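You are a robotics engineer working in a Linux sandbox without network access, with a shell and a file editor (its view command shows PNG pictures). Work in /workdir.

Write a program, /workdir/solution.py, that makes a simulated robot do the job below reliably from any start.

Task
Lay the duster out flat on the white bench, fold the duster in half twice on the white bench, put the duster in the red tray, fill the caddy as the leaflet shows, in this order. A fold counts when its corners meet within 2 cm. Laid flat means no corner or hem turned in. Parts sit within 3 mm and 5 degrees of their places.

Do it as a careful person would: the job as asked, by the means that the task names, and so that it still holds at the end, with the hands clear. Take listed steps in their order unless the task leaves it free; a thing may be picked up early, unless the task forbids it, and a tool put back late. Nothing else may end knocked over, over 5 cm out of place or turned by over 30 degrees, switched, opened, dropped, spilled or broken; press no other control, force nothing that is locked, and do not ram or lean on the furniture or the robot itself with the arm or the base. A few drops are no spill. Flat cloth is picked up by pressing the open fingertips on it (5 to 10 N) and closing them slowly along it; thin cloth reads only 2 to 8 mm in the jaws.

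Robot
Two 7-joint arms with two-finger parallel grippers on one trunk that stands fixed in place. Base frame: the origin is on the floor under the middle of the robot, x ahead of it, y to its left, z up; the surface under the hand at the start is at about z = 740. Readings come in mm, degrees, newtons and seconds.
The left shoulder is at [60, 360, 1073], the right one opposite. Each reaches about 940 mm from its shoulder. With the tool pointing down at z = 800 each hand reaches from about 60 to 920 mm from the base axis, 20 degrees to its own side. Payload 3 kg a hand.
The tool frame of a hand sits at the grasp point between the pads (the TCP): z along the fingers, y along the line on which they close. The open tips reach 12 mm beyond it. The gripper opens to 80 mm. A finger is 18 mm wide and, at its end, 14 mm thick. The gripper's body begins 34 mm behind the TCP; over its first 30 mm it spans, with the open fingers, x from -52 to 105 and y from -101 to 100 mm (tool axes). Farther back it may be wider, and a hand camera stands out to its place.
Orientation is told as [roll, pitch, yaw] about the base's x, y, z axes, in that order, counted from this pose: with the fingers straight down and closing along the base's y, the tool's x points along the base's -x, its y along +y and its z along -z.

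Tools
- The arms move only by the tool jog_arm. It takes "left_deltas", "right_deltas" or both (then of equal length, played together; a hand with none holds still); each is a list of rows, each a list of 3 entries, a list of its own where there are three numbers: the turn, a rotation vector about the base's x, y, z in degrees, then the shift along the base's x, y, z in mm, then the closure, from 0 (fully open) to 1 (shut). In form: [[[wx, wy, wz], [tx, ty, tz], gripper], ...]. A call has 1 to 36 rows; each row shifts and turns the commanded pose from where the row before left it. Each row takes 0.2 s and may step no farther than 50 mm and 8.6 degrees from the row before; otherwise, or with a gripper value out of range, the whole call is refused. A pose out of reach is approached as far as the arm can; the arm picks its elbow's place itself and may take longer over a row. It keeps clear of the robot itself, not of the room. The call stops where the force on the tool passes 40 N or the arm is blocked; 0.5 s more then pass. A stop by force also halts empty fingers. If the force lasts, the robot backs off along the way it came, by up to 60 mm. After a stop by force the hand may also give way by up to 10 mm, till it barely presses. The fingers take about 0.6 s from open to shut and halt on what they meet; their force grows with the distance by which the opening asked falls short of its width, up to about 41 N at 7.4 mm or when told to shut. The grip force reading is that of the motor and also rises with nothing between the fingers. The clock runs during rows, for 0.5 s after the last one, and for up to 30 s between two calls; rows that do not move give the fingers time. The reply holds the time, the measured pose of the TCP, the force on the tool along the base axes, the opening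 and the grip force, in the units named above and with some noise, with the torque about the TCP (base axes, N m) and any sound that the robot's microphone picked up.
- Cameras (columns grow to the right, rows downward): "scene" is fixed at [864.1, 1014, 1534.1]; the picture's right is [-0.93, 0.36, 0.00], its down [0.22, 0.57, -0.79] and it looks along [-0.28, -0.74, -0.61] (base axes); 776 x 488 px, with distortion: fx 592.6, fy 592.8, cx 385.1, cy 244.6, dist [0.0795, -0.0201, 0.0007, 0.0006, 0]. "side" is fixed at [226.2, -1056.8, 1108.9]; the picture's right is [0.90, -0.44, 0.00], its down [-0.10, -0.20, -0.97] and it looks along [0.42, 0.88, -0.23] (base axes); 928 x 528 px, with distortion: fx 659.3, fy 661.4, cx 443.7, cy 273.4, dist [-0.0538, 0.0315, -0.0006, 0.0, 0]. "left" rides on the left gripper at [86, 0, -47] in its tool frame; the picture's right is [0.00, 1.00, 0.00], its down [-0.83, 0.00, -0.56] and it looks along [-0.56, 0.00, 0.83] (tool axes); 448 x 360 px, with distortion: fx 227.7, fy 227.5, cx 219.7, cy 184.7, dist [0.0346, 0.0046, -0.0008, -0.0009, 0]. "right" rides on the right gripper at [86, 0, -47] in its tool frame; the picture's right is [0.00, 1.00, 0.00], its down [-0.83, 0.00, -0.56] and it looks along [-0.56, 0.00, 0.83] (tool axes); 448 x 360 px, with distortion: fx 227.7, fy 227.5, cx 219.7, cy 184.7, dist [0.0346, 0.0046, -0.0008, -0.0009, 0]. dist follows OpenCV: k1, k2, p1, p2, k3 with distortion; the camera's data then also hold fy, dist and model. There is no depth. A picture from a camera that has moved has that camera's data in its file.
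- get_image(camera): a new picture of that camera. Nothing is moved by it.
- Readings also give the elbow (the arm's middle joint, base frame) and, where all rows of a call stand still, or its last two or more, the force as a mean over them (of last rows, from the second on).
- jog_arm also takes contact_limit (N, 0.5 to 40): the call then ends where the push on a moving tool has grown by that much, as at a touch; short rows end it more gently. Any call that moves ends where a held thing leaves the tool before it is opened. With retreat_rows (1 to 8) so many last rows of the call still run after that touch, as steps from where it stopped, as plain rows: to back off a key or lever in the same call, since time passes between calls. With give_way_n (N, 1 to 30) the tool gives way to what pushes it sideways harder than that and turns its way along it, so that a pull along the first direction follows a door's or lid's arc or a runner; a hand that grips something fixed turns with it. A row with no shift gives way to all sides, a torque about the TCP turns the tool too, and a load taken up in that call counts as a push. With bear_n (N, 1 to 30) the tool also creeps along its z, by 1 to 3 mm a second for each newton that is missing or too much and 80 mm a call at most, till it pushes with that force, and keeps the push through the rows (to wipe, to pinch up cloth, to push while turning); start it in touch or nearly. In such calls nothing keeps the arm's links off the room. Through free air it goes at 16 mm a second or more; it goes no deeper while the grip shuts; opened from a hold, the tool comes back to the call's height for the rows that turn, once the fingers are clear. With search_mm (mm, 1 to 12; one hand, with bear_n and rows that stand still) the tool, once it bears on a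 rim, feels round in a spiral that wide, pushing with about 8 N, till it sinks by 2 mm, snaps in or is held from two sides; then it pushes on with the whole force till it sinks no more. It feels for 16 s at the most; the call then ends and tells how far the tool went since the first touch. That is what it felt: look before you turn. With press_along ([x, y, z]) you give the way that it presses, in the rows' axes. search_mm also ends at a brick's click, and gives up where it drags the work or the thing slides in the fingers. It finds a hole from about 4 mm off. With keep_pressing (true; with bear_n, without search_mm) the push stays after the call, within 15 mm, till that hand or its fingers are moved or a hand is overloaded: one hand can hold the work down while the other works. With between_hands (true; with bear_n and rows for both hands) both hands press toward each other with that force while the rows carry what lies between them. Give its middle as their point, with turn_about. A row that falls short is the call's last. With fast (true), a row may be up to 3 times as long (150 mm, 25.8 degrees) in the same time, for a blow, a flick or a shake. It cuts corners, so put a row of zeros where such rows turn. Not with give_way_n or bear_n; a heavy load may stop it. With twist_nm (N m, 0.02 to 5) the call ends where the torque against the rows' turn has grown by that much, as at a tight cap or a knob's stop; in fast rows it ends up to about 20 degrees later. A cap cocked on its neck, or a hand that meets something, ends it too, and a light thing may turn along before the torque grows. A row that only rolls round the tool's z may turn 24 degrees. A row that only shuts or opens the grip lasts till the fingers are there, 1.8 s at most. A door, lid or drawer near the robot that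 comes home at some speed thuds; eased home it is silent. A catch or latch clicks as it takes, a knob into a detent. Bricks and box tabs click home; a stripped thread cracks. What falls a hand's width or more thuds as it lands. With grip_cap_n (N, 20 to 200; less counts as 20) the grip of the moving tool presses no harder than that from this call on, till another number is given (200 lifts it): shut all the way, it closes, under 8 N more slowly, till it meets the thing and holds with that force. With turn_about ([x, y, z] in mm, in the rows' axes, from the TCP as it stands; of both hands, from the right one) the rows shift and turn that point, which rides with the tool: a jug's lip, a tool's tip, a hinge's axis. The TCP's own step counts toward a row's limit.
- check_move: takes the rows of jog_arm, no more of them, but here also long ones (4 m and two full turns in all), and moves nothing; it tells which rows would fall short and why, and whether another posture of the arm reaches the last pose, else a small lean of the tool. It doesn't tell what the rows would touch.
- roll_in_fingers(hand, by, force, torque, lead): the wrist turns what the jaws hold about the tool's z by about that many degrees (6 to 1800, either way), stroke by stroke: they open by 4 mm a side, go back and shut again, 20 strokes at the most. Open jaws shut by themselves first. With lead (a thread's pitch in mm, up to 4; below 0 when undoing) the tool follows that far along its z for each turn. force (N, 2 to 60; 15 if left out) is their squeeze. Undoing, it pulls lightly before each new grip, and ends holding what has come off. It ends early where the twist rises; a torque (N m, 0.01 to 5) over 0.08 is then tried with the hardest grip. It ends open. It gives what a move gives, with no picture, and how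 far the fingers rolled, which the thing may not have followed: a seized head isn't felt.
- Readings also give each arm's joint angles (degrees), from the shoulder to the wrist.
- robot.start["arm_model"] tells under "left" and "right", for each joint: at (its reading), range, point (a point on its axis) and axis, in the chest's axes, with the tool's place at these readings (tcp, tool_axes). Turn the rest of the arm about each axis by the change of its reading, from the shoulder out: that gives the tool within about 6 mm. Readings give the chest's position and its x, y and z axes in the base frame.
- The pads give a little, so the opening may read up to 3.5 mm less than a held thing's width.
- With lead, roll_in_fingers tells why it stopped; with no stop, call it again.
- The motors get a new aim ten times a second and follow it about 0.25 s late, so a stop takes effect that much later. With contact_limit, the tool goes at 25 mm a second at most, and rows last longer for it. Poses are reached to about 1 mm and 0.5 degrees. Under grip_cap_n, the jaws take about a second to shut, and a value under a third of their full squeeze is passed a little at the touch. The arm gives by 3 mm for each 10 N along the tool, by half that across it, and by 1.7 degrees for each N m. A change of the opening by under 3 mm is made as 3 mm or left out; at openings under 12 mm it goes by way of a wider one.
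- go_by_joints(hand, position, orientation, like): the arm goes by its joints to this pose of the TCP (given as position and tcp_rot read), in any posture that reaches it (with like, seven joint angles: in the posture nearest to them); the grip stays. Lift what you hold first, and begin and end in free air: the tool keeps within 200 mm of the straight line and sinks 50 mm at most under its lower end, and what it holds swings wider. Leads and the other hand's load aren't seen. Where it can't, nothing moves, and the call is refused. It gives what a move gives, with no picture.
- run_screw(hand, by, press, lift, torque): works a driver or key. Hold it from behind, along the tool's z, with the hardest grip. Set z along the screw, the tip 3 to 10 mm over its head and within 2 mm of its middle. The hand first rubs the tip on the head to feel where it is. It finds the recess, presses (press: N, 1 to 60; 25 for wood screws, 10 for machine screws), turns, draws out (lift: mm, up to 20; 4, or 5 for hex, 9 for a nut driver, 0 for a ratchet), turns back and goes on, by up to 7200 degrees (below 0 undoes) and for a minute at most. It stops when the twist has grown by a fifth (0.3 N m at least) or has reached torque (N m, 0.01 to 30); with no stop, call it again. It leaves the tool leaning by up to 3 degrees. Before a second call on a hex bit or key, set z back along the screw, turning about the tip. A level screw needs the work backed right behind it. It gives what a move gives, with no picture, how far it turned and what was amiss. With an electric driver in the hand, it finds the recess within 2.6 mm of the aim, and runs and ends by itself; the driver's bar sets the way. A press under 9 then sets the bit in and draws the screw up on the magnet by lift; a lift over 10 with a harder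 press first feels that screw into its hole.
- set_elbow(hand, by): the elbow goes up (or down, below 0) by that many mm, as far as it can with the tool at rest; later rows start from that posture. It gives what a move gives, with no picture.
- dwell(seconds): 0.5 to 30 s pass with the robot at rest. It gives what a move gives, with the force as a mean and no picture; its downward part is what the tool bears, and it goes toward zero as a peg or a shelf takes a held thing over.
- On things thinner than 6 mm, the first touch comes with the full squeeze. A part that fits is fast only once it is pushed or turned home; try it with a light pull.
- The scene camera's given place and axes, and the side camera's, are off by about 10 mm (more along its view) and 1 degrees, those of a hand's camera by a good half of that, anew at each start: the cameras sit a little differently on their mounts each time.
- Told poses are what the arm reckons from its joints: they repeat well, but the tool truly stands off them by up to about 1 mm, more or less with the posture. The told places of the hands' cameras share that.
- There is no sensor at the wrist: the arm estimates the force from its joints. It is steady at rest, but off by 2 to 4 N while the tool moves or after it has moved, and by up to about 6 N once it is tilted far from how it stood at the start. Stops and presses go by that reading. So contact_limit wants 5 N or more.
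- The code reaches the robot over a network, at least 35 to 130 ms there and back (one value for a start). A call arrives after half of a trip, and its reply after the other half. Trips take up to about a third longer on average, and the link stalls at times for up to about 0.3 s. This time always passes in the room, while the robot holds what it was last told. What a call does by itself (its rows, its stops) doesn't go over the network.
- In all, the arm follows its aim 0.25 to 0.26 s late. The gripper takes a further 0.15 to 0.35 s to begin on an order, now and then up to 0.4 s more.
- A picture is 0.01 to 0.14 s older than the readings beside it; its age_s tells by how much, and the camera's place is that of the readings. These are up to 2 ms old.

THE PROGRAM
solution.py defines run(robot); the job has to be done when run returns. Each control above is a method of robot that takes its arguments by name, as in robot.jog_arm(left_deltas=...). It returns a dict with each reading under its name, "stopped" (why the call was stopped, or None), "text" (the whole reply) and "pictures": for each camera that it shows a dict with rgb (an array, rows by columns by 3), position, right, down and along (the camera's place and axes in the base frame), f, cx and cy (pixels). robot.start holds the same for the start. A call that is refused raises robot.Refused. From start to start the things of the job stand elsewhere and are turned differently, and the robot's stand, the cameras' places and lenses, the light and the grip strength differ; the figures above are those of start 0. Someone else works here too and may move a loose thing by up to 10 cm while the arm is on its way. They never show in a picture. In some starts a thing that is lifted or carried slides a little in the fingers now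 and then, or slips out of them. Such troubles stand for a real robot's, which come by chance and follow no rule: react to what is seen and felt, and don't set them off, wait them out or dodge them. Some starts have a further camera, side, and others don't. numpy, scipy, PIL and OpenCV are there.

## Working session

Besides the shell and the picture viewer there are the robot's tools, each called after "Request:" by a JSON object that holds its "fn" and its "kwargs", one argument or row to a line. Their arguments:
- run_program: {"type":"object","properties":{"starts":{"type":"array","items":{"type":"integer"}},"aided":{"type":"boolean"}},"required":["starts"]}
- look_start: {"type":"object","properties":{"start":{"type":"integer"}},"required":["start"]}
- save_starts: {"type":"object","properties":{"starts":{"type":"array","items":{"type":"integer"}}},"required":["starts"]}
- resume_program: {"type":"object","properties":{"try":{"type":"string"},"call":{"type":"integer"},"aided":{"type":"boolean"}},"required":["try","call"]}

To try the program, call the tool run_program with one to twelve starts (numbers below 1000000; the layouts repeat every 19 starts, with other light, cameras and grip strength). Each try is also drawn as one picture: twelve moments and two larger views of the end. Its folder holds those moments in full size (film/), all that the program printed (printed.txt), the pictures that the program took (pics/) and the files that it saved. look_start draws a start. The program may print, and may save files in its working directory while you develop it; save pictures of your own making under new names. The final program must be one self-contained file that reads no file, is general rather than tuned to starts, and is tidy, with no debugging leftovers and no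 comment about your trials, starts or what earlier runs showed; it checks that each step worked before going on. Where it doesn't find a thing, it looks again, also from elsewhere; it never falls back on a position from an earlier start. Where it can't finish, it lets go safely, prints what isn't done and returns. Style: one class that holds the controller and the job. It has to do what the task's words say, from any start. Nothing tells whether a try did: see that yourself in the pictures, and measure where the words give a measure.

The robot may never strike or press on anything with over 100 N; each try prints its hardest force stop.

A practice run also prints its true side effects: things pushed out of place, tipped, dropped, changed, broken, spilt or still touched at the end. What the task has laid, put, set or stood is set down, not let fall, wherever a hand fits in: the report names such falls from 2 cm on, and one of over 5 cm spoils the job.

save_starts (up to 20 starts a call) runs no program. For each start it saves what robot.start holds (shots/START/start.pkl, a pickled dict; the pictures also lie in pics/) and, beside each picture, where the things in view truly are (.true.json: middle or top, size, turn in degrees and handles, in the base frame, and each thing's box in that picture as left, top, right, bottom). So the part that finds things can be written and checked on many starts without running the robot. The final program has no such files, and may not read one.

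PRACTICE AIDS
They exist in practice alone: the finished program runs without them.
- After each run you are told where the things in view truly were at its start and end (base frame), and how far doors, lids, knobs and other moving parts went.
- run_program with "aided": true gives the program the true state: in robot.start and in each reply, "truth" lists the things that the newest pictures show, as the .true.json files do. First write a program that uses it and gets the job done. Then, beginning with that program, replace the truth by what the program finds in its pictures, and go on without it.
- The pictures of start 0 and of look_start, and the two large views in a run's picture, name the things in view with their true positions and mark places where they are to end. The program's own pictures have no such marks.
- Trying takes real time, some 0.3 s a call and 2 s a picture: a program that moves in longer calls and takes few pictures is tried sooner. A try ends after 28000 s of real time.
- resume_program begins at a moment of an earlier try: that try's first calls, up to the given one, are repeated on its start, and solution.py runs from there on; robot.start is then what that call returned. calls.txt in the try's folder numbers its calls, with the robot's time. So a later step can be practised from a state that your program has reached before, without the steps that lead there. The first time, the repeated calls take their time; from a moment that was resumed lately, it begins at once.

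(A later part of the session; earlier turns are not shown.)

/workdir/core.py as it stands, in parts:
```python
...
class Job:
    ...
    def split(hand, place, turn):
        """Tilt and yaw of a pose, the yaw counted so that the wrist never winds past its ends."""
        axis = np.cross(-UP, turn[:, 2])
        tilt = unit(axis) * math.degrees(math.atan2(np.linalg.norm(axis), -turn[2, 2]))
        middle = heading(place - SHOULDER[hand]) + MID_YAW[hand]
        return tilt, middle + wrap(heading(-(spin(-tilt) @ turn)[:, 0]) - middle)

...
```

```bash
cd /workdir && cat k3.sh && for s in 152 153 155 157; do echo "=== $s"; sh k3.sh 051 $s | cut -c1-190; done
```

```text
grep -E "FOLDING|VERDICT|DO |draw_out|NOFOLD|corners|set_down|slew|draw_in|in tray|pinched \{|hem (left|right)|square_up|sheet|smooth" runs/$1_start$2/log.txt | sed 's/^\[ *[0-9]* *\([0-9]*\)\.[0-9]|[ 0-9]*\]/\1/' | sed -E "s/'left': //; s/'right': //g; s/\.0([],) ])/\1/g; s/ dip 0$//; s/sheet \[\[.*\]\] folds/S/; s/smooth \[.*/sm/; s/ eff .*//; s/hem (left|right)/h/; s/fumbles.*//; s/\[\(\[.*\)\] lean/L/; s/ +/ /g; s/5.199999999999999/5.2/; s/ S 0 \[ *-?[0-9]+ +-?[0-9]{3}[^|]*//g; s/inset|opening|lean|shear|creases//g; s/\['left', 'right'\]/s/; s/pinched/p/; s/\(\) //; s/\[\] //; s/\. / /g" | awk '{ if ($2=="h" || $2=="p" || $2=="corners" || $2=="sm" || $2=="S" || $2=="VERDICT") printf(" | %s", substr($0, index($0,$2))); else printf("\n%s", $0) }'; echo
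=== 152
 | S 0 [-145 -208 -172 -94.] [17 33.1 19.1 20.1]  23  2798
52 draw_out [548 -77 0.] | p {3.5} | S 0 [ -59 -194 6 -231.] [19.9 11.4 43 21.4]  152  2130
76 draw_out [ 441 -280 0.] | p {2.1} | S 0 [ 108 -62 -129 -187.] [19.3 28 18.7 62.4]  -221  400
102 DO ends 122 L 10 | h (np.float64(-1.5), np.float64(-0), 'eff []') | p {2.8, 10.4} | S 0 [ 3 -14 19 -152.] [ 4.8 6.2 12.6 5.3]  77  360
135 DO hem 55 L 10 | h (np.float64(-3.4), np.float64(0), 'eff [[-12.9, 2.5]]') | h (np.float64(-1), np.float64(0), 'eff [[13.3, 7.1]]') | p {2.1, 2.5} | S 0 [ -0 -12 -8 -0.] [4.7 5.1 5 4.8] 
160 square_up 9 | S 0 [-7 0 3 -7.] [ 4.3 5.4 4.9 11.6]  0  0 | sm | S 0 [-8 1 3 -9.] [5.1 4.8 5 3.4]  2  0
181 FOLDING 0  5.2  50  10 | h (np.float64(-1), np.float64(0), 'eff [[10.7, 3.8]]') | h (np.float64(10), np.float64(0), 'eff [[-9.1, 5.8]]') | p {2.8, 1.9} | corners [[5, -0.4], [8.5, -0.4]]
233 slew left [ 454 -216 0.] [ 520 -127 0.] -90 | S 1 [-14 1 -0 -1.] [1.9 2.5 3.9 4.9]  -10  14
250 FOLDING 1  11  50  0 | h (np.float64(-2.4), np.float64(0), 'eff [[13.1, 4.4], [15.8, 9.6]]') | h (np.float64(-2), np.float64(0), 'eff []') | p {8.2, 2.5} | corners [[-4.6, -6.4], [-1.1, 
314 slew left [ 426 -133 0.] [ 447 -160 0.] -9 | S 2 [ 1 -3 -0 5.] [6 3 3 2.]  0  267
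343 draw_in [ 526 -244 0.] | p {2.9} | S 2 [ 5 -6 1 15.] [14.5 5.3 1.1 5.4]  -6  276
363 in tray 101 | VERDICT 2 4 False true 31 
370 draw_out [ 730 -437 0.] | p {3.9} | S 0 [-188 -219 -144 -212.] [ 9.6 19.7 19.4 24.5]  -44  16
413 draw_out [ 583 -165 0.] | p {3.6} | S 0 [ -92 -253 -73 -207.] [19.8 22.7 20.9 18 ]  -8  694
436 draw_out [ 490 -328 0.] | p {2.9} | S 0 [ -27 -248 -53 -186.] [16.6 22 17 29.8]  28  1878
460 DO ends 91 L 10 | h (np.float64(1.3), np.float64(0), 'eff [[7.6, -22.8], [-22.4, -63.1]]') | p {3.2, 6.8} | S 0 [ -54 -79 -187 -100.] [12 20.7 19.1 31.6]  -98  1444
485 DO ends 331 L 10 | p {3.7, 6.8} | S 0 [-151 -161 -94 11.] [17.8 19.1 54.2 40.8]  10  721
516 DO ends 343 L 10 | p {6, 6.8} | S 0 [ -49 -169 -76 -82.] [17.8 26.2 53 18.2]  -52  274
547 draw_out [ 478 -194 0.] | p {0.2} | S 0 [-105 -125 -1 -129.] [40.4 80.9 20.2 18.7]  -1  113
561 draw_out [ 470 -192 0.] | p {2.5} | S 0 [ -15 -212 119 -191.] [12.7 15.3 26.6 14.4]  -23  1154
584 DO ends 96 L 20 | h (np.float64(-6.9), np.float64(-0), 'eff []') | p {2.3, 3.2} | S 0 [ -54 -56 -154 -87.] [18 13.2 4.8 5.3]  -56  1162
611 DO edge 255 L 20 | h (np.float64(-4), np.float64(-0.5), 'eff [[60.3, 0.5]]') | h (np.float64(5.1), np.float64(0), 'eff [[18, -5.2]]') | p {1.9, 2.1} | S 0 [-18 -86 -9 1.] [ 2.9 8.5 4.3 1
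637 DO hem 31 L 10 | h (np.float64(-4), np.float64(0), 'eff [[-11.8, -8.9]]') | h (np.float64(-1.5), np.float64(-0), 'eff [[13.4, 6.6]]') | p {1.9, 1.9} | S 0 [-2 -4 -2 2.] [ 6 12.4 2.6 9.6]
713 FOLDING 0  5.2  50  10 | h (np.float64(6.4), np.float64(1.5), 'eff [[-0, -2.3]]') | h (np.float64(-2), np.float64(0), 'eff [[-14.4, 4.4]]') | p {2.6, 2.6} | corners [[7, -2], [5.7, 21.5]
761 slew left [ 434 -203 0.] [ 520 -127 0.] -90 | S 1 [-1 0 -0 -3.] [2.7 5.9 5.7 3.5]  -9  0
778 FOLDING 1  11  50  0 | h (np.float64(5.5), np.float64(0), 'eff [[6.3, 12.5], [17.4, 10.1]]') | h (np.float64(-1), np.float64(0), 'eff []') | p {3.4, 2.3} | corners [[7.8, -3.6], [-4.5, 1
=== 153
 | S 0 [-161 -222 -190 -128.] [15.3 50.7 17.1 21 ]  -10  2840
53 draw_out [ 623 -158 0.] | p {2.5} | S 0 [ 57 -231 44 -165.] [26.3 25 53.5 59.6]  -53  575
77 draw_out [ 479 -278 0.] | p {0.0} | S 0 [ 55 -230 25 -164.] [24.2 19.9 48.9 50.8]  -54  732
94 draw_out [ 475 -266 0.] | p {2.7} | S 0 [ -20 -98 86 -205.] [49.8 6.3 18.3 15.5]  166  69
124 DO ends 125 L 10 | h (np.float64(-3.4), np.float64(0), 'eff []') | p {2.2, 2.9} | S 0 [-276 -49 -32 75.] [13.2 39.8 5 6.6]  -94  0
150 DO edge 310 L 10 | h (np.float64(-0.5), np.float64(0), 'eff [[-21.9, 5.9]]') | h (np.float64(-2.5), np.float64(0), 'eff [[23.7, 11.8]]') | p {1.6, 2.5} | S 0 [-2 -7 1 -1.] [5.1 8.6 6 3.7
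184 square_up -8 | S 0 [-1 -7 0 3.] [4.8 4 5.3 3.4]  -3  0
193 NOFOLD 0 [[379, -389], [711, -405], [730, -79], [398, -54]]
193 NOFOLD 0 [[715, -399], [715, -54], [370, -54], [370, -399]]
193 slew right [ 520 -293 0.] [ 511 -314 0.] 3 | S 0 [-1 -8 -3 4.] [6 4.6 5.4 3.5]  -2  0
208 FOLDING 0  5.2  50  10 | h (np.float64(1.2), np.float64(0), 'eff [[6.4, 1]]') | h (np.float64(-3.9), np.float64(0), 'eff [[-7.2, 6.4]]') | p {2.3, 1.8} | corners [[-3.9, 2.1], [10.1, 3.2
269 NOFOLD 1 [[715, -232], [715, -55], [370, -55], [370, -232]]
269 slew left [ 464 -238 0.] [ 543 -169 0.] -93 | S 1 [-11 0 4 1.] [3.6 2 3.1 4.6]  -3  386
287 FOLDING 1  11  50  0 | S 1 [-12 -0 3 1.] [3.5 1.8 2.8 4.9]  -3  143 | sm | sm | S 1 [-10 1 1 1.] [2.5 1.9 3.4 3.6]  2  92 | VERDICT 1 0 True true 11 
327 FOLDING 1  11  50  0 | h (np.float64(-2.5), np.float64(0), 'eff [[10.3, 5.3], [17.7, 13]]') | h (np.float64(-2.5), np.float64(0), 'eff []') | p {6.4, 3.6} | corners [[-2.5, 0.3], [4, 0.8
393 slew left [ 439 -179 0.] [ 470 -261 0.] -8 | S 2 [-2 4 5 5.] [3.4 2.6 1.8 3.3]  -2  0
424 draw_in [ 552 -346 0.] | p {4.2} | S 2 [4 2 3 3.] [3.4 4.9 4.1 4.8]  -7  0
445 in tray 115
445 slew right [ 718 -478 0.] [ 702 -495 0.] 13 | S 2 [10 9 3 15.] [12.5 3.6 5.7 15.7]  5  246
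457 in tray 115
457 slew right [ 708 -484 0.] [ 702 -495 0.] 5 | S 2 [10 10 -2 14.] [11.2 3.1 7 14.5]  6  178
469 in tray 114 | VERDICT 2 4 False true 65 
476 draw_out [ 759 -550 0.] | p {3.4} | S 0 [-152 -225 -157 -224.] [14.9 21 33.6 17.9]  -37  962
528 draw_out [ 632 -184 0.] | p {4.0} | S 0 [ 5 -184 -139 -195.] [22.1 21.2 17.3 16.4]  -55  1174
554 draw_out [ 508 -414 0.] | p {4.9} | S 0 [ -69 -217 -43 -214.] [11.5 14.8 20 17.7]  42  1793
581 draw_out [ 613 -369 0.] | p {4.2} | S 0 [ -38 -238 -33 -140.] [16.1 29.3 15 12.6]  -20  1953
617 DO ends 116 L 10 | h (np.float64(-20), np.float64(0), 'eff [[-49.4, -21.8]]') | p {2.3, 1.8} | S 0 [ -32 -180 -119 26.] [11.2 6.9 11.2 11.4]  -1  151
655 DO edge 300 L 10 | h (np.float64(-7.9), np.float64(0), 'eff [[-5.9, 14.2]]') | h (np.float64(4.8), np.float64(-0), 'eff [[13.2, 8.5]]') | p {2, 2.3} | S 0 [-22 -35 -76 -3.] [13.5 6.5 21.
685 DO hem 49 L 10 | h (np.float64(-2.4), np.float64(0), 'eff [[-7.8, -8.2]]') | h (np.float64(-1.5), np.float64(0), 'eff [[12.3, 1.5]]') | p {1.6, 2.3} | S 0 [ 3 -9 -13 1.] [ 7.7 10.7 6.1 4
752 DO hem 83 L 10 | h (np.float64(-2.5), np.float64(0), 'eff [[-14.2, 4.4]]') | h (np.float64(10), np.float64(0.5), 'eff [[9.2, 12]]') | p {1.7, 0.0} | S 0 [-8 -6 -1 -1.] [ 3.6 2.6 15.3 2.6
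783 square_up -11 | S 0 [-4 -1 3 2.] [4 1.7 4.9 1.9]  -1  0
792 FOLDING 0  5.2  50  10 | h (np.float64(-0.5), np.float64(0), 'eff [[12.5, 4.7]]') | h (np.float64(0), np.float64(-0), 'eff [[-13.5, 6.1]]') | p {1.8, 2.0} | corners [[5.5, -0.7], [-0, 0]
850 NOFOLD 1 [[715, -232], [715, -55], [370, -55], [370, -232]]
850 slew left [ 453 -262 0.] [ 543 -169 0.] -93 | S 1 [-62 2 -10 0.] [15.7 12.8 15.4 19.6]  -9  671
861 DO ends 356 L 10 | p {3.6, 2.3}
=== 155
 | S 0 [-199 -214 -193 -174.] [24.2 16 14 18.5]  -26  1869
69 draw_out [ 687 -108 0.] | p {2.2} | S 0 [-214 417 3085 3808.] [ 43.4 21.4 444.5 3862.6]  -3441  649
94 draw_out [ 516 -404 0.] | p {2.6} | S 0 [ 93 -209 3 -194.] [24 20.5 17.8 37.5]  -56  136
117 DO ends 109 L 10 | h (np.float64(-3.5), np.float64(0), 'eff [[33.1, 15]]') | p {2.2, 2.2}
142 DO edge 296 L 10 | h (np.float64(-2), np.float64(0), 'eff [[-19.3, 7.1]]') | h (np.float64(-15.5), np.float64(0), 'eff [[33.4, -1.6]]') | p {1.9, 2.6} | S 0 [-26 -51 -61 -29.] [14.2 13.2
175 DO edge 295 L 10 | h (np.float64(-2), np.float64(0), 'eff [[-18.1, -10.4]]') | h (np.float64(2.1), np.float64(0), 'eff [[47.9, -2.4]]') | p {1.9, 8.3} | S 0 [-31 -53 -37 -49.] [ 6.1 2.9 
210 DO hem 27 L 10 | h (np.float64(-1.5), np.float64(-0), 'eff [[13.9, 7.3]]') | h (np.float64(-2.5), np.float64(-2), 'eff [[-7.8, -25.3]]') | p {0, 3.5} | S 0 [-39 -60 -35 -53.] [ 3.7 3.9 4
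226 DO hem 17 L 10 | h (np.float64(-1.5), np.float64(0), 'eff [[18, 9]]') | h (np.float64(-2), np.float64(0), 'eff [[-13.1, -21.2]]') | p {2.6, 4.2}
247 set_down right | S 0 [-164 -148 -49 28.] [15.1 41.2 16.5 14.4]  -179  1081
269 draw_out [ 650 -569 0.] | p {2.6} | S 0 [ -16 -170 -13 -174.] [ 9.1 15.3 57.6 18.1]  -38  1501
295 draw_out [ 485 -348 0.] | p {2.9} | S 0 [ 40 -172 -135 -129.] [17.2 21.3 29 36.5]  -26  575
320 DO ends 132 L 10 | h (np.float64(-2.9), np.float64(0), 'eff [[-3.5, -63.6]]') | p {2.6, 4.2} | S 0 [ -47 -177 -27 -84.] [23.6 74.9 38.5 6.8]  85  1166
344 DO ends 375 L 10 | p {1.9, 2.2} | S 0 [ -40 -161 -129 111.] [22.8 18.4 59.5 20.5]  91  322
379 DO edge 291 L 10 | h (np.float64(-3.5), np.float64(0), 'eff [[-19.2, 5.7], [19.5, -32.2]]') | h (np.float64(8.2), np.float64(-0), 'eff [[20.9, -37.7]]') | p {2.2, 1.9} | S 0 [ -9 -18 2 0
444 DO hem 85 L 10 | h (np.float64(-1), np.float64(0), 'eff [[-13.4, 4.4]]') | h (np.float64(-1), np.float64(0), 'eff [[11.6, 5.8]]') | p {2.2, 2.6} | S 0 [-1 -1 1 -5.] [2.8 6.4 9.8 2.6]  -6
497 FOLDING 0  5.2  50  10 | h (np.float64(9.1), np.float64(0), 'eff [[14.8, 7.6]]') | h (np.float64(0.6), np.float64(0), 'eff [[-13.2, 4.5]]') | p {1.9, 1.9} | corners [[7, 1.5], [10, 6]] -
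550 slew left [ 471 -252 0.] [ 545 -175 0.] -92 | S 1 [-5 -1 -0 -2.] [2.8 3.6 1.5 2.7]  -7  9
569 FOLDING 1  11  50  6 | h (np.float64(-3), np.float64(0), 'eff [[15.5, 7.1], [14.3, 11.1]]') | h (np.float64(-3.5), np.float64(0), 'eff []') | p {3.8, 4.8} | corners [[4.7, -3.3], [2.6, -
622 slew left [ 453 -175 0.] [ 471 -260 0.] -5 | S 2 [ 4 3 4 -3.] [4.8 1.6 2.1 3.1]  7  0
655 draw_in [ 552 -344 0.] | p {4.5} | S 2 [ 2 -0 5 -3.] [2.6 3.7 2.5 4.1]  -2  0
676 in tray 116
676 slew right [ 720 -477 0.] [ 704 -492 0.] 14 | S 2 [3 2 4 8.] [ 1.9 3.8 2.3 17.5]  -15  595
688 in tray 112 | VERDICT 2 4 False true 44 
695 draw_out [ 760 -546 0.] | p {3.2} | S 0 [-231 -218 -190 -182.] [13.4 5.4 16.3 7.8]  54  626
736 draw_out [ 569 -216 0.] | p {5.4} | S 0 [ -21 -184 -105 -237.] [14.3 13.6 9.8 9.7]  -111  1662
767 draw_out [ 513 -382 0.] | p {3.2} | S 0 [ -18 -209 -33 -183.] [15.8 15.4 24.9 16 ]  -65  235
792 draw_out [ 634 -342 0.] | p {3.2} | S 0 [ -71 -219 9 -205.] [46.9 16.4 21.4 24.3]  51  371
817 DO ends 94 L 10 | h (np.float64(-10.5), np.float64(0), 'eff [[-14.5, -50.1]]') | p {2.6, 6.1} | S 0 [ -59 -119 41 -164.] [83.2 22.9 21.6 19.7]  33  92
856 DO ends 383 L 10 | p {1.9, 3.8}
=== 157
 | S 0 [-160 -201 -138 -174.] [38.4 24.8 22.2 62 ]  53  2515
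82 draw_out [ 600 -138 0.] | p {3.1} | S 0 [ -79 -179 -108 -151.] [38.7 17.8 29.3 54.2]  -65  2861
107 draw_out [ 633 -398 0.] | p {2.3} | S 0 [ 103 -208 102 -189.] [52 78.5 59.1 20.4]  17  431
132 DO ends 113 L 10 | h (np.float64(-3.9), np.float64(0), 'eff [[9.5, -5.2]]') | p {2, 2.0} | S 0 [ 131 -186 7 -172.] [22.4 25.3 22.2 59.9]  -105  763
161 DO ends 433 L 20 | p {2.3, 2.3} | S 0 [ -69 -100 115 -155.] [93.3 46.3 21.5 77.5]  133  351
189 draw_out [ 577 -174 0.] | p {2.7} | S 0 [ -21 -151 38 -168.] [25.8 58.8 16.4 13.1]  105  1064
213 draw_out [ 574 -273 0.] | p {2.7} | S 0 [ 24 -196 37 -150.] [14.6 17.6 60 76.3]  -66  1929
237 DO ends 413 L 20 | p {2.3, 3.1} | S 0 [ -2 -191 55 -213.] [50.6 51.7 65.4 9.1]  -90  351
277 draw_out [ 696 -353 0.] | p {2.3} | S 0 [-133 -168 -142 89.] [17 13.8 7.5 21.7]  -35  390
303 draw_out [ 676 -251 0.] | p {3.1} | S 0 [-105 -226 31 -149.] [24.9 35.1 16.4 23.1]  -62  550
334 draw_out [ 648 -310 0.] | p {3.5} | S 0 [ -27 -92 22 -237.] [31.8 78.7 54.6 15.9]  44  484
359 draw_out [ 680 -286 0.] | p {3.5} | S 0 [-104 -226 29 -128.] [ 8.1 24.9 24.5 15.6]  -104  597
383 draw_out [ 657 -295 0.] | p {4.3} | S 0 [ -60 -282 28 -134.] [ 7.9 24.5 21.7 12.1]  -54  125
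415 draw_out [ 669 -297 0.] | p {3.1} | S 0 [ -87 -133 69 -224.] [32 22.6 12.5 22.1]  98  524
446 DO ends 53 L 20 | h (np.float64(-14.3), np.float64(-0), 'eff []') | p {2.3, 3.1} | S 0 [ -26 -216 24 -132.] [83.8 32.2 21.7 21.1]  80  351
475 draw_out [640 -40 0.] | p {3.5} | S 0 [ -4 -216 -59 -209.] [18.9 42 20.6 9.9]  57  1759
504 draw_out [ 611 -335 0.] | p {3.5} | S 0 [-109 -156 -150 74.] [23.8 34.1 27.4 14.1]  -18  491
530 DO ends 53 L 20 | h (np.float64(-20), np.float64(0), 'eff [[12.1, 64.2]]') | p {0, 3.9} | S 0 [-110 -229 -90 75.] [25.4 34.7 11.6 12.4]  -53  91
548 DO ends 47 L 20 | p {0, 7.0} | S 0 [-110 -169 -131 78.] [21.3 43.6 20.9 28.2]  -38  162
571 draw_out [ 632 -283 0.] | p {3.1} | S 0 [ 35 -202 -69 -171.] [11.3 20.1 51.8 22.2]  93  1110
595 DO ends 83 L 20 | h (np.float64(-9), np.float64(-0), 'eff [[-57.6, -28]]') | p {2, 4.3} | S 0 [ -48 -192 -37 -36.] [ 4 18 17.7 19.6]  -159  502
622 DO edge 290 L 10 | h (np.float64(0), np.float64(0), 'eff [[-22, 7.9]]') | h (np.float64(2), np.float64(0.5), 'eff [[-19.8, -10.3]]') | p {2, 2.0} | S 0 [ -8 -74 -15 -97.] [ 2.6 14.4 5.3 
648 DO hem 21 L 20 | h (np.float64(2.1), np.float64(-0), 'eff []') | h (np.float64(2.2), np.float64(2), 'eff [[5.2, -23.1]]') | p {2.7, 2.3} | S 0 [ -4 -62 -6 -109.] [8.6 5.1 8.5 5.2]  28  0
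675 DO hem 29 L 10 | h (np.float64(-5), np.float64(0), 'eff [[-47.7, 1.8]]') | h (np.float64(-2.5), np.float64(0), 'eff [[43.6, 2.3]]') | p {2.7, 2.3} | S 0 [ -2 -11 -16 -0.] [5.8 3.2 6.9 3.
709 DO hem 84 L 20 | h (np.float64(-3.4), np.float64(0), 'eff [[-15.7, 3]]') | h (np.float64(0), np.float64(0), 'eff [[8.4, 4.9]]') | p {2.7, 2.0} | S 0 [ 0 -14 -6 1.] [5.5 8.2 3.2 5.6]  1  
749 DO hem 75 L 20 | h (np.float64(-2.5), np.float64(-0), 'eff [[-15.5, 3.7]]') | h (np.float64(0), np.float64(0), 'eff [[12.5, 4.5]]') | p {2.3, 1.6} | S 0 [ -4 -12 -9 1.] [4.8 2.9 6.8 4.4]
791 DO hem 87 L 20 | h (np.float64(-3), np.float64(0), 'eff [[-14, 4]]') | h (np.float64(-1.5), np.float64(0), 'eff [[12.8, 4.9]]') | p {2, 2.0} | S 0 [ -5 -15 -3 -1.] [7.9 9.6 3.5 4.4]  15 
839 square_up 11 | S 0 [ -0 -1 -10 -3.] [4.5 6.7 4.2 3.5]  -1  0
848 FOLDING 0  12.2  36  6 | h (np.float64(-1.4), np.float64(0), 'eff [[14.7, 11.8]]') | h (np.float64(3.1), np.float64(-0), 'eff [[-8.6, 11.2]]') | p {2, 0.0} | S 0 [-1 -6 -6 -5.] [4 6.9 4.
879 FOLDING 0  13.7  36  6 | h (np.float64(-0.5), np.float64(0), 'eff [[16.7, 15]]') | h (np.float64(3.5), np.float64(0), 'eff [[-7.9, 12.4]]') | p {2, 2.0} | corners [[1.2, -14.5], [20.8, -
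923 DO hem 77 L 20 | h (np.float64(-2), np.float64(0), 'eff [[-11.5, -0.1], [-18.7, 5.7]]') | h (np.float64(0.6), np.float64(-0), 'eff [[-1.3, -14.2], [15.1, 7.2]]') | p {2, 2.0}
```

```bash
cd /workdir && cat > k9.py <<'EOF'
import sys,re,glob
run=sys.argv[1]
for st in sys.argv[2:]:
    print('\n=====',st,end='')
    for l in open('runs/%s_start%s/log.txt'%(run,st)):
        m=re.match(r'\[\s*(\d+)\s+([\d.]+)\|\s*(\d+)\] (.*)',l)
        if not m: print(l,end=''); continue
        t=int(float(m.group(2))); s=re.sub(r'np.float64\(([^)]*)\)',r'\1',m.group(4)); w=s.split()[0]
        s=re.sub(r'\.0\b','',s); s=re.sub(r'\s+',' ',s)
        if w=='draw_out': print(' %d:do'%t,end='')
        elif w=='DO': print(' %d:%s'%(t,s.split()[1]),end='')
        elif w=='FOLDING': print('\n  %d FOLD%s L%s'%(t,s.split()[1],s.split()[-1]),end='')
        elif w=='pinched':
            ws=[float(x) for x in re.findall(r': ([\d.]+)',s)]
            if min(ws)<0.9: print('(miss)',end='')
        elif w=='VERDICT': print(' [V%s %s]'%(s.split()[1],' '.join(s.split()[2:6])),end='')
        elif w=='sheet' and 'folds 0' not in s: print(' S'+re.sub(r'.*folds ','',s).replace('shear','sh').replace('creases','cr').replace('. ',' ').replace('.]',']'),end='')
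        elif w=='layer_left': print(' LL'+s.split()[1],end='')
        elif w=='slew': print(' %d:slew%s%s'%(t,s.split()[1][0],s.split()[-1]),end='')
        elif w in('draw_in','square_up','set_down','NOFOLD','END','OVERRULED','CRASH'): print(' %d:%s'%(t,w),end='')
        elif w=='in': print(' \n  intray',s.split()[-1],end='')
        elif w=='STOP': print('!',end='')
        elif w=='smooth': print('~',end='')
        elif w=='corners': print(' c'+s[8:],end='')
print()
EOF
python3 k9.py 051 152 153 155 157 158 160 161 162 165 168 169 170
```

```text
===== 152 52:do 76:do 102:ends! 135:hem! 160:square_up~
  181 FOLD0 L10 c[[5, -0.4], [8.5, -0.4]] 10 S1 [-3 0 0 -3] [3.5 3.3 3.6 1.6] sh -4 cr 1~~! S1 [-6 1 -0 -1] [2.1 2.8 3.3 2.1] sh -3 cr 0 [V1 0 True true 11] 233:slewl-90 S1 [-14 1 -0 -1] [1.9 2.5 3.9 4.9] sh -10 cr 14
  250 FOLD1 L0 LL0 c[[-4.6, -6.4], [-1.1, 1.4]] -6 S2 [-0 -2 1 0] [4.5 2.3 2.2 2 ] sh -1 cr 572~~ S2 [ 0 -2 0 4] [5.8 2.6 2.7 2.2] sh 1 cr 268 [V2 0 True true 12] 314:slewl-9 S2 [ 1 -3 -0 5] [6 3 3 2] sh 0 cr 267 343:draw_in S2 [ 5 -6 1 15] [14.5 5.3 1.1 5.4] sh -6 cr 276 
  intray 101 [V2 4 False true 31] 370:do 413:do 436:do 460:ends! 485:ends! 516:ends!! 547:do(miss) 561:do 584:ends! 611:edge! 637:hem!~~!~~
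  713 FOLD0 L10 c[[7, -2], [5.7, 21.5]] -20 S1 [ 2 -3 3 -1] [7.7 5.7 5.2 4.1] sh -3 cr 149~!~ S1 [-0 1 0 -2] [2.8 4.7 5.5 3.8] sh -3 cr 0 [V1 0 True true 15] 761:slewl-90 S1 [-1 0 -0 -3] [2.7 5.9 5.7 3.5] sh -9 cr 0
  778 FOLD1 L0 LL0 c[[7.8, -3.6], [-4.5, 11.8]] -12 S2 [ -3 -23 9 4] [10.6 3.8 1.6 6.1] sh -8 cr 1008~~ 824:END
===== 153 53:do 77:do!(miss) 94:do!!! 124:ends! 150:edge!~ 184:square_up! 193:NOFOLD 193:NOFOLD 193:slewr3
  208 FOLD0 L10 c[[-3.9, 2.1], [10.1, 3.2]] 11 S1 [-3 1 5 -1] [1.2 1.9 2.2 2.7] sh 2 cr 107~~ S1 [-3 -1 5 -1] [2.2 1.5 2.6 2.9] sh 3 cr 0 [V1 0 True true 11] 269:NOFOLD 269:slewl-93 S1 [-11 0 4 1] [3.6 2 3.1 4.6] sh -3 cr 386
  287 FOLD1 L0 S1 [-12 -0 3 1] [3.5 1.8 2.8 4.9] sh -3 cr 143~~ S1 [-10 1 1 1] [2.5 1.9 3.4 3.6] sh 2 cr 92 [V1 0 True true 11]
  327 FOLD1 L0 LL0 c[[-2.5, 0.3], [4, 0.8]] -1 S2 [5 0 3 6] [2.5 6.5 6.9 1.7] sh -2 cr 210~~ S2 [ 5 -2 2 6] [2.6 3.4 1.8 1.6] sh 0 cr 0 [V2 0 True true 9] 393:slewl-8 S2 [-2 4 5 5] [3.4 2.6 1.8 3.3] sh -2 cr 0 424:draw_in S2 [4 2 3 3] [3.4 4.9 4.1 4.8] sh -7 cr 0 
  intray 115 445:slewr13 S2 [10 9 3 15] [12.5 3.6 5.7 15.7] sh 5 cr 246 
  intray 115 457:slewr5 S2 [10 10 -2 14] [11.2 3.1 7 14.5] sh 6 cr 178 
  intray 114 [V2 4 False true 65] 476:do 528:do 554:do 581:do 617:ends! 655:edge!!! 685:hem~~~ 752:hem!(miss)~! 783:square_up!
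  792 FOLD0 L10 c[[5.5, -0.7], [-0, 0]] -3 S1 [ 6 1 0 -4] [3.4 4.2 2.3 2.4] sh -2 cr 0~!~ S1 [ 3 0 -1 -2] [4.4 4 2.6 3.4] sh 0 cr 0 [V1 0 True true 9] 850:NOFOLD 850:slewl-93 S1 [-62 2 -10 0] [15.7 12.8 15.4 19.6] sh -9 cr 671 861:ends 888:END
===== 155! 69:do 94:do 117:ends! 142:edge! 175:edge!! 210:hem(miss) 226:hem 247:set_down 269:do 295:do 320:ends! 344:ends! 379:edge!~!~~ 444:hem!~~!
  497 FOLD0 L10 c[[7, 1.5], [10, 6]] -1 S1 [-0 -0 3 -2] [3.8 6.7 2.1 2.5] sh -6 cr 0~!~ S1 [-2 0 1 -2] [2.7 4.4 1.9 3.1] sh -5 cr 0 [V1 0 True true 8] 550:slewl-92 S1 [-5 -1 -0 -2] [2.8 3.6 1.5 2.7] sh -7 cr 9
  569 FOLD1 L6 LL0 c[[4.7, -3.3], [2.6, -1.4]] -1 S2 [-2 -5 4 4] [7.9 3.2 2 1.4] sh 0 cr 365~~ S2 [ 4 -3 3 4] [1.6 3.5 4.8 2.1] sh 7 cr 0 [V2 0 True true 6] 622:slewl-5 S2 [ 4 3 4 -3] [4.8 1.6 2.1 3.1] sh 7 cr 0 655:draw_in S2 [ 2 -0 5 -3] [2.6 3.7 2.5 4.1] sh -2 cr 0 
  intray 116 676:slewr14 S2 [3 2 4 8] [ 1.9 3.8 2.3 17.5] sh -15 cr 595 
  intray 112 [V2 4 False true 44] 695:do 736:do 767:do 792:do 817:ends! 856:ends! 878:END
===== 157! 82:do 107:do 132:ends! 161:ends 189:do 213:do 237:ends! 277:do 303:do 334:do 359:do 383:do 415:do 446:ends! 475:do 504:do 530:ends(miss) 548:ends(miss) 571:do 595:ends! 622:edge! 648:hem 675:hem!~ 709:hem!~ 749:hem~ 791:hem!~~ 839:square_up
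  848 FOLD0 L6!(miss)~
  879 FOLD0 L6 c[[1.2, -14.5], [20.8, -18.6]] 8 S1 [-2 -6 2 0] [3 5.3 3.5 2.7] sh -1 cr 1510~~ S1 [-4 -1 0 -0] [2 4.4 2.3 2.8] sh -4 cr 579 [V1 0 False true 27] 923:hem 941:END
===== 158 53:do 83:do 105:ends! 143:hem!(miss) 162:hem!~
  201 FOLD0 L10 c[[-0.8, -15.1], [5.1, -1.8]] -7 S1 [-5 4 6 -8] [4.4 1.1 4 7.4] sh 7 cr 334~!~ S1 [-4 2 5 -4] [12.7 4.6 3.7 6.3] sh 12 cr 109 [V1 0 False true 35] 252:hem(miss) 270:hem!(miss) 286:hem!(miss) 303:edge! 319:hem!(miss) 336:hem 361:do(miss) 380:do 401:ends! 431:hem 464:hem 496:hem!~ 536:square_up
  546 FOLD0 L10!(miss)~~ 588:hem!(miss)~~! 632:square_up
  642 FOLD0 L10 c[[-2.4, -13.9], [5.3, -5.6]] -17 S1 [ 2 -1 6 0] [2 6.8 3.4 4.4] sh -4 cr 25~~ S1 [-2 -2 2 2] [2.3 4.8 3.5 4.6] sh -1 cr 0 [V1 0 True true 11] 697:slewl-89 S1 [-4 -2 3 2] [2.1 4.1 2 4.7] sh -7 cr 0
  719 FOLD1 L0 LL0 c[[5.1, -1.8], [5.2, -3.8]] 2 S2 [ 3 0 -0 1] [4.7 1.9 2.8 1.8] sh 5 cr 216~~ S2 [ 5 -0 -1 2] [3.5 2.4 2.9 2.4] sh 4 cr 86 [V2 0 True true 14] 770:slewl-4 S2 [ 0 -1 1 5] [2.1 2.6 2.1 3.7] sh -5 cr 49 804:draw_in S2 [-1 -3 5 4] [3.8 7.4 1.7 3.8] sh -6 cr 1 
  intray 91 [V2 4 True true 23] 830:OVERRULED 841:do 887:do 893:END
===== 160! 69:do 91:do(miss) 104:do 130:ends! 155:hem! 178:square_up 188:square_up
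  198 FOLD0 L10 c[[13.6, -1.6], [7.4, 1.7]] 1 S1 [ 1 -3 -1 -2] [5.5 4.5 1.9 1.4] sh 2 cr 794~~ S1 [ 1 -3 4 -1] [2.5 3.2 3.1 2 ] sh -1 cr 525 [V1 0 False true 61] 248:hem(miss) 263:hem(miss) 278:hem(miss) 294:hem(miss) 309:hem(miss) 324:hem(miss) 341:do 364:ends! 398:ends! 437:edge 462:hem~~
  507 FOLD0 L10 c[[6.5, -0.1], [9.1, 3.8]] -3 S1 [-1 -0 3 -2] [2.3 4.5 3 2.2] sh 1 cr 0~~ S1 [-5 1 1 -0] [2.1 3.6 4.6 1.8] sh 0 cr 53 [V1 0 True true 16] 555:slewr-90 S1 [-7 1 4 -0] [3 3.3 3.6 2.6] sh -5 cr 189
  572 FOLD1 L0 LL0 c[[4.6, -3.3], [5, 1.3]] -3 S2 [ 4 -2 1 8] [3.7 6.1 8.9 3.3] sh 12 cr 732~~ S2 [ 4 -2 0 6] [3 2.4 3.1 2.4] sh 9 cr 107 [V2 0 True true 11] 635:slewr-4 S2 [-1 2 4 3] [2.1 4.1 1.4 2.7] sh -10 cr 211 663:draw_in S2 [3 1 6 5] [3.3 2.3 1.3 9.5] sh -5 cr 0 
  intray 101 [V2 4 False true 13] 692:do 732:do 762:do 789:ends! 815:edge 830:hem 846:do 868:ends! 895:edge!~~~ 947:END
===== 161 63:do 90:do!!!! 117:ends! 151:hem 175:hem 198:hem 222:hem 246:hem 271:edge!~ 316:square_up!
  325 FOLD0 L10(miss)~ 360:square_up 378:square_up!
  393 FOLD0 L10 c[[-3, -1.6], [5.9, 2.7]] -2 S1 [-2 -0 3 -3] [4.7 1.9 3.4 2.5] sh -4 cr 32~~! S1 [-4 0 1 0] [2.9 1.9 3.7 2.9] sh -4 cr 0 [V1 0 True true 6] 451:slewl-96 S1 [-5 -1 1 -1] [3 2 2.5 4.3] sh -6 cr 0
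  476 FOLD1 L6 LL0.56 LL0 c[[8.8, 4.9], [5.3, 4.7]] 1 S2 [-2 -6 4 8] [11 2.1 2.6 2.4] sh 3 cr 22~~ S2 [-3 1 4 6] [6.9 3.1 2.7 2.2] sh -5 cr 0 [V2 0 True true 16] 546:slewl-1 S2 [-3 2 4 6] [7.2 3.8 1.8 2.3] sh -4 cr 0 580:draw_in S2 [ 0 -1 6 -2] [2.9 3.6 2.5 9.2] sh -7 cr 0 
  intray 103 [V2 4 True true 18]!!!!!!!!!!!!! 1180:END
===== 162!!! 123:do 151:do 186:ends! 215:do 241:do 268:ends! 301:do 330:do 356:ends! 393:edge!~ 429:square_up!
  439 FOLD0 L0 c[[9.7, 8.7], [4.2, 9.1]] 10 S1 [-1 -2 3 -2] [6.4 2.5 3.3 1.5] sh 9 cr 0~~ S1 [-6 -2 -0 -1] [4.1 2.1 3.9 1.8] sh 8 cr 0 [V1 0 True true 6] 494:slewr-92 S1 [-7 -2 1 -1] [3.8 3 2.6 2.8] sh 1 cr 96
  512 FOLD1 L6 LL0 c[[3.4, 2.2], [2.5, -1.4]] 3 S2 [5 4 2 3] [10.4 8.4 1.8 2 ] sh -4 cr 102~~ S2 [5 3 0 5] [4.3 7 1.7 1.4] sh -3 cr 0 [V2 0 True true 11] 571:slewr-3 S2 [4 1 4 5] [6.8 1.6 1.5 4.6] sh 2 cr 0 600:draw_in S2 [ 2 0 -1 2] [4.4 3.6 4.4 2.1] sh 5 cr 0 
  intray 86 [V2 4 True true 9]!!!!!! 861:END
===== 165 51:do 77:do(miss) 89:do 111:ends! 143:edge(miss) 166:edge! 192:hem!~ 225:square_up
  234 FOLD0 L10 c[[9.4, -4.1], [8.1, 4.4]] -3 S1 [-2 1 4 7] [7 3.1 4.7 2.9] sh -4 cr 0~~ S1 [-1 2 3 8] [6.5 2.3 5 2.6] sh -5 cr 0 [V1 0 True true 23] 292:slewl-89 S1 [-4 1 4 9] [6.7 2 4.9 3.1] sh -10 cr 93
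  309 FOLD1 L0 LL0 c[[2.6, -6.3], [1.5, -0.4]] -9 S2 [-2 -3 20 22] [23.4 9.4 4.7 6 ] sh -7 cr 542~~ S2 [14 7 10 15] [ 5.7 14.7 13.6 4.4] sh 27 cr 190 [V2 0 False true 56] 379:do 409:do 437:ends! 462:edge 488:edge! 512:hem~
  547 FOLD0 L10 c[[7.5, 1.1], [3.5, 2]] -7 S1 [-4 5 5 5] [4.9 2.5 4.5 3.3] sh -2 cr 176~~! S1 [-5 6 2 7] [3.1 2.9 5.3 4.2] sh -2 cr 0 [V1 0 True true 23] 600:slewl-88 S1 [-8 6 3 7] [3 2.6 5.1 3.5] sh -5 cr 65
  619 FOLD1 L0 LL0 c[[2.7, -6.9], [-7.2, 8.7]] -13 S2 [ 10 -24 16 -35] [5 5.9 3.9 3.5] sh 1 cr 1686 652:do 693:do 718:ends! 746:hem!(miss) 767:hem!~
  805 FOLD0 L10 c[[9, -1.5], [0.1, 3.5]] -2 S1 [-7 9 8 4] [3 4 2.9 3.1] sh -6 cr 134 832:END
===== 168 52:do 74:do(miss) 87:do 115:ends! 155:hem!(miss) 175:hem 202:hem! 234:hem 247:hem 279:hem! 303:square_up~
  323 FOLD0 L10 c[[5, 2.1], [4.5, 1.1]] 4 S1 [-2 -2 2 -3] [1 3.8 2.6 3.5] sh -4 cr 0~~ S1 [-6 -0 1 -2] [3.6 1.7 3.2 3.9] sh -2 cr 0 [V1 0 True true 9] 374:slewl-90 S1 [-21 -2 1 -2] [7.1 6.6 5.2 7.4] sh -6 cr 4
  394 FOLD1 L0 LL0 c[[-6.8, -2.8], [5.1, -1.9]] 1 411:set_down S2 [60 18 17 48] [60.4 12.7 10.5 35.5] sh -29 cr 215 429:do 451:ends! 477:hem!~ 518:hem!~~
  572 FOLD0 L10 c[[4, -0.3], [5, -0.2]] 0 S1 [-1 -1 2 -1] [2.7 1.5 3.1 3 ] sh -2 cr 264~!~ S1 [-2 -1 1 -0] [3.9 2.9 2.9 2.9] sh -2 cr 0 [V1 0 True true 11] 630:slewl-93 S1 [-34 -1 1 -0] [ 9.4 6.3 7.7 11.4] sh -12 cr 728 642:hem(miss) 666:hem(miss) 682:ends!!!!! 713:hem~! 750:square_up!
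  760 FOLD0 L10 c[[0.2, -8], [15.8, 6.9]] -11 S1 [ 3 -1 2 -3] [4.6 4.1 2 2 ] sh 6 cr 0~!~ S1 [-7 0 -2 -2] [2.1 1.4 3.9 1.6] sh 5 cr 0 [V1 0 True true 5] 818:slewl-91 S1 [-79 -0 -13 4] [17.7 15.8 18.9 23.7] sh -16 cr 992 830:ends(miss) 860:ends!!!(miss) 884:END
===== 169 49:do 71:do!(miss) 85:do! 107:ends!! 136:edge! 162:square_up! 177:NOFOLD 177:slewr0!~
  199 FOLD0 L10 c[[6.5, 3.5], [4.5, 4]] 10 S1 [-3 -3 4 -8] [2.3 2.3 5.7 5.3] sh 0 cr 1725~~ S1 [-2 -4 3 -1] [10.3 3.1 7.5 4.8] sh 15 cr 206 [V1 0 False true 35] 254:hem! 288:hem 310:hem!~! 349:hem 372:hem!! 402:edge!!~!~~ 456:square_up
  472 FOLD0 L10 c[[8.5, 8.5], [10, 9.1]] 3 S1 [-1 -0 2 -3] [6.8 2.3 2.9 2.5] sh -2 cr 0~~! S1 [-4 -0 -1 -2] [1.7 1.9 3.2 2.9] sh 0 cr 0 [V1 0 True true 7] 528:slewl-93 S1 [-6 -1 -1 -3] [2.8 2.9 2.6 2.2] sh -4 cr 0
  547 FOLD1 L6 LL1 LL0 c[[6, -0.8], [7.9, 2.3]] -1 S2 [-2 -3 7 2] [ 9.9 10.1 2.4 3.9] sh -12 cr 1012~~ S2 [10 -2 1 6] [ 1.9 5.9 11.2 1.5] sh 4 cr 229 [V2 0 True true 16] 624:slewl-3 S2 [-1 2 3 11] [ 7.2 11.6 2.1 2 ] sh -3 cr 8 652:draw_in S2 [ 3 -1 12 1] [6.6 2.8 5 7.4] sh -1 cr 11 
  intray 119 673:slewr11 S2 [10 6 7 14] [ 7.6 2.3 5.9 19.1] sh 10 cr 306 
  intray 112 [V2 4 False true 45] 691:do 734:do 755:do! 777:ends(miss) 796:ends! 823:ends! 846:END
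===== 170! 85:do 110:do(miss) 128:do 154:ends(miss) 174:ends!! 201:edge(miss) 217:edge 233:do 273:do 302:ends! 336:edge!(miss) 354:edge(miss) 370:edge!~~ 417:square_up
  426 FOLD0 L10 c[[2.7, -18], [12.1, -9.3]] -7 S1 [-4 -3 5 -1] [2 3.1 2 2.3] sh -1 cr 319~~ S1 [-4 -2 1 -1] [2.6 3.6 2.9 3.1] sh -5 cr 0 [V1 0 True true 10] 469:slewr-90 S1 [-6 -4 -1 -0] [2.4 2.8 2.7 4.1] sh -10 cr 0
  489 FOLD1 L0 LL0 c[[2.5, -0.4], [1.2, -2.9]] -1 S2 [-0 -1 1 3] [2.1 6.8 5.4 2.7] sh -2 cr 931~~ S2 [-1 -1 3 1] [1.7 4.5 3.2 2 ] sh -1 cr 0 [V2 0 True true 13] 538:slewr-3 S2 [ 3 1 -1 -1] [2.9 2 2.1 4.4] sh -1 cr 0 571:draw_in S2 [-3 -2 1 -0] [1.6 2.5 1.1 8.9] sh -2 cr 0 
  intray 89 [V2 4 True true 10]!!!!!left_position: [646.6, 327.7, 792.4]
left_tcp_rot: [0.0, -20.0, 34.2]
left_wrist_force: [7.3, 2.2, 3.4]
left_mean force: [0.01, 0.09, 2.78]
left_torque: [0.12, 0.16, -0.05]
left_grip_width
!!!! 939:END
```

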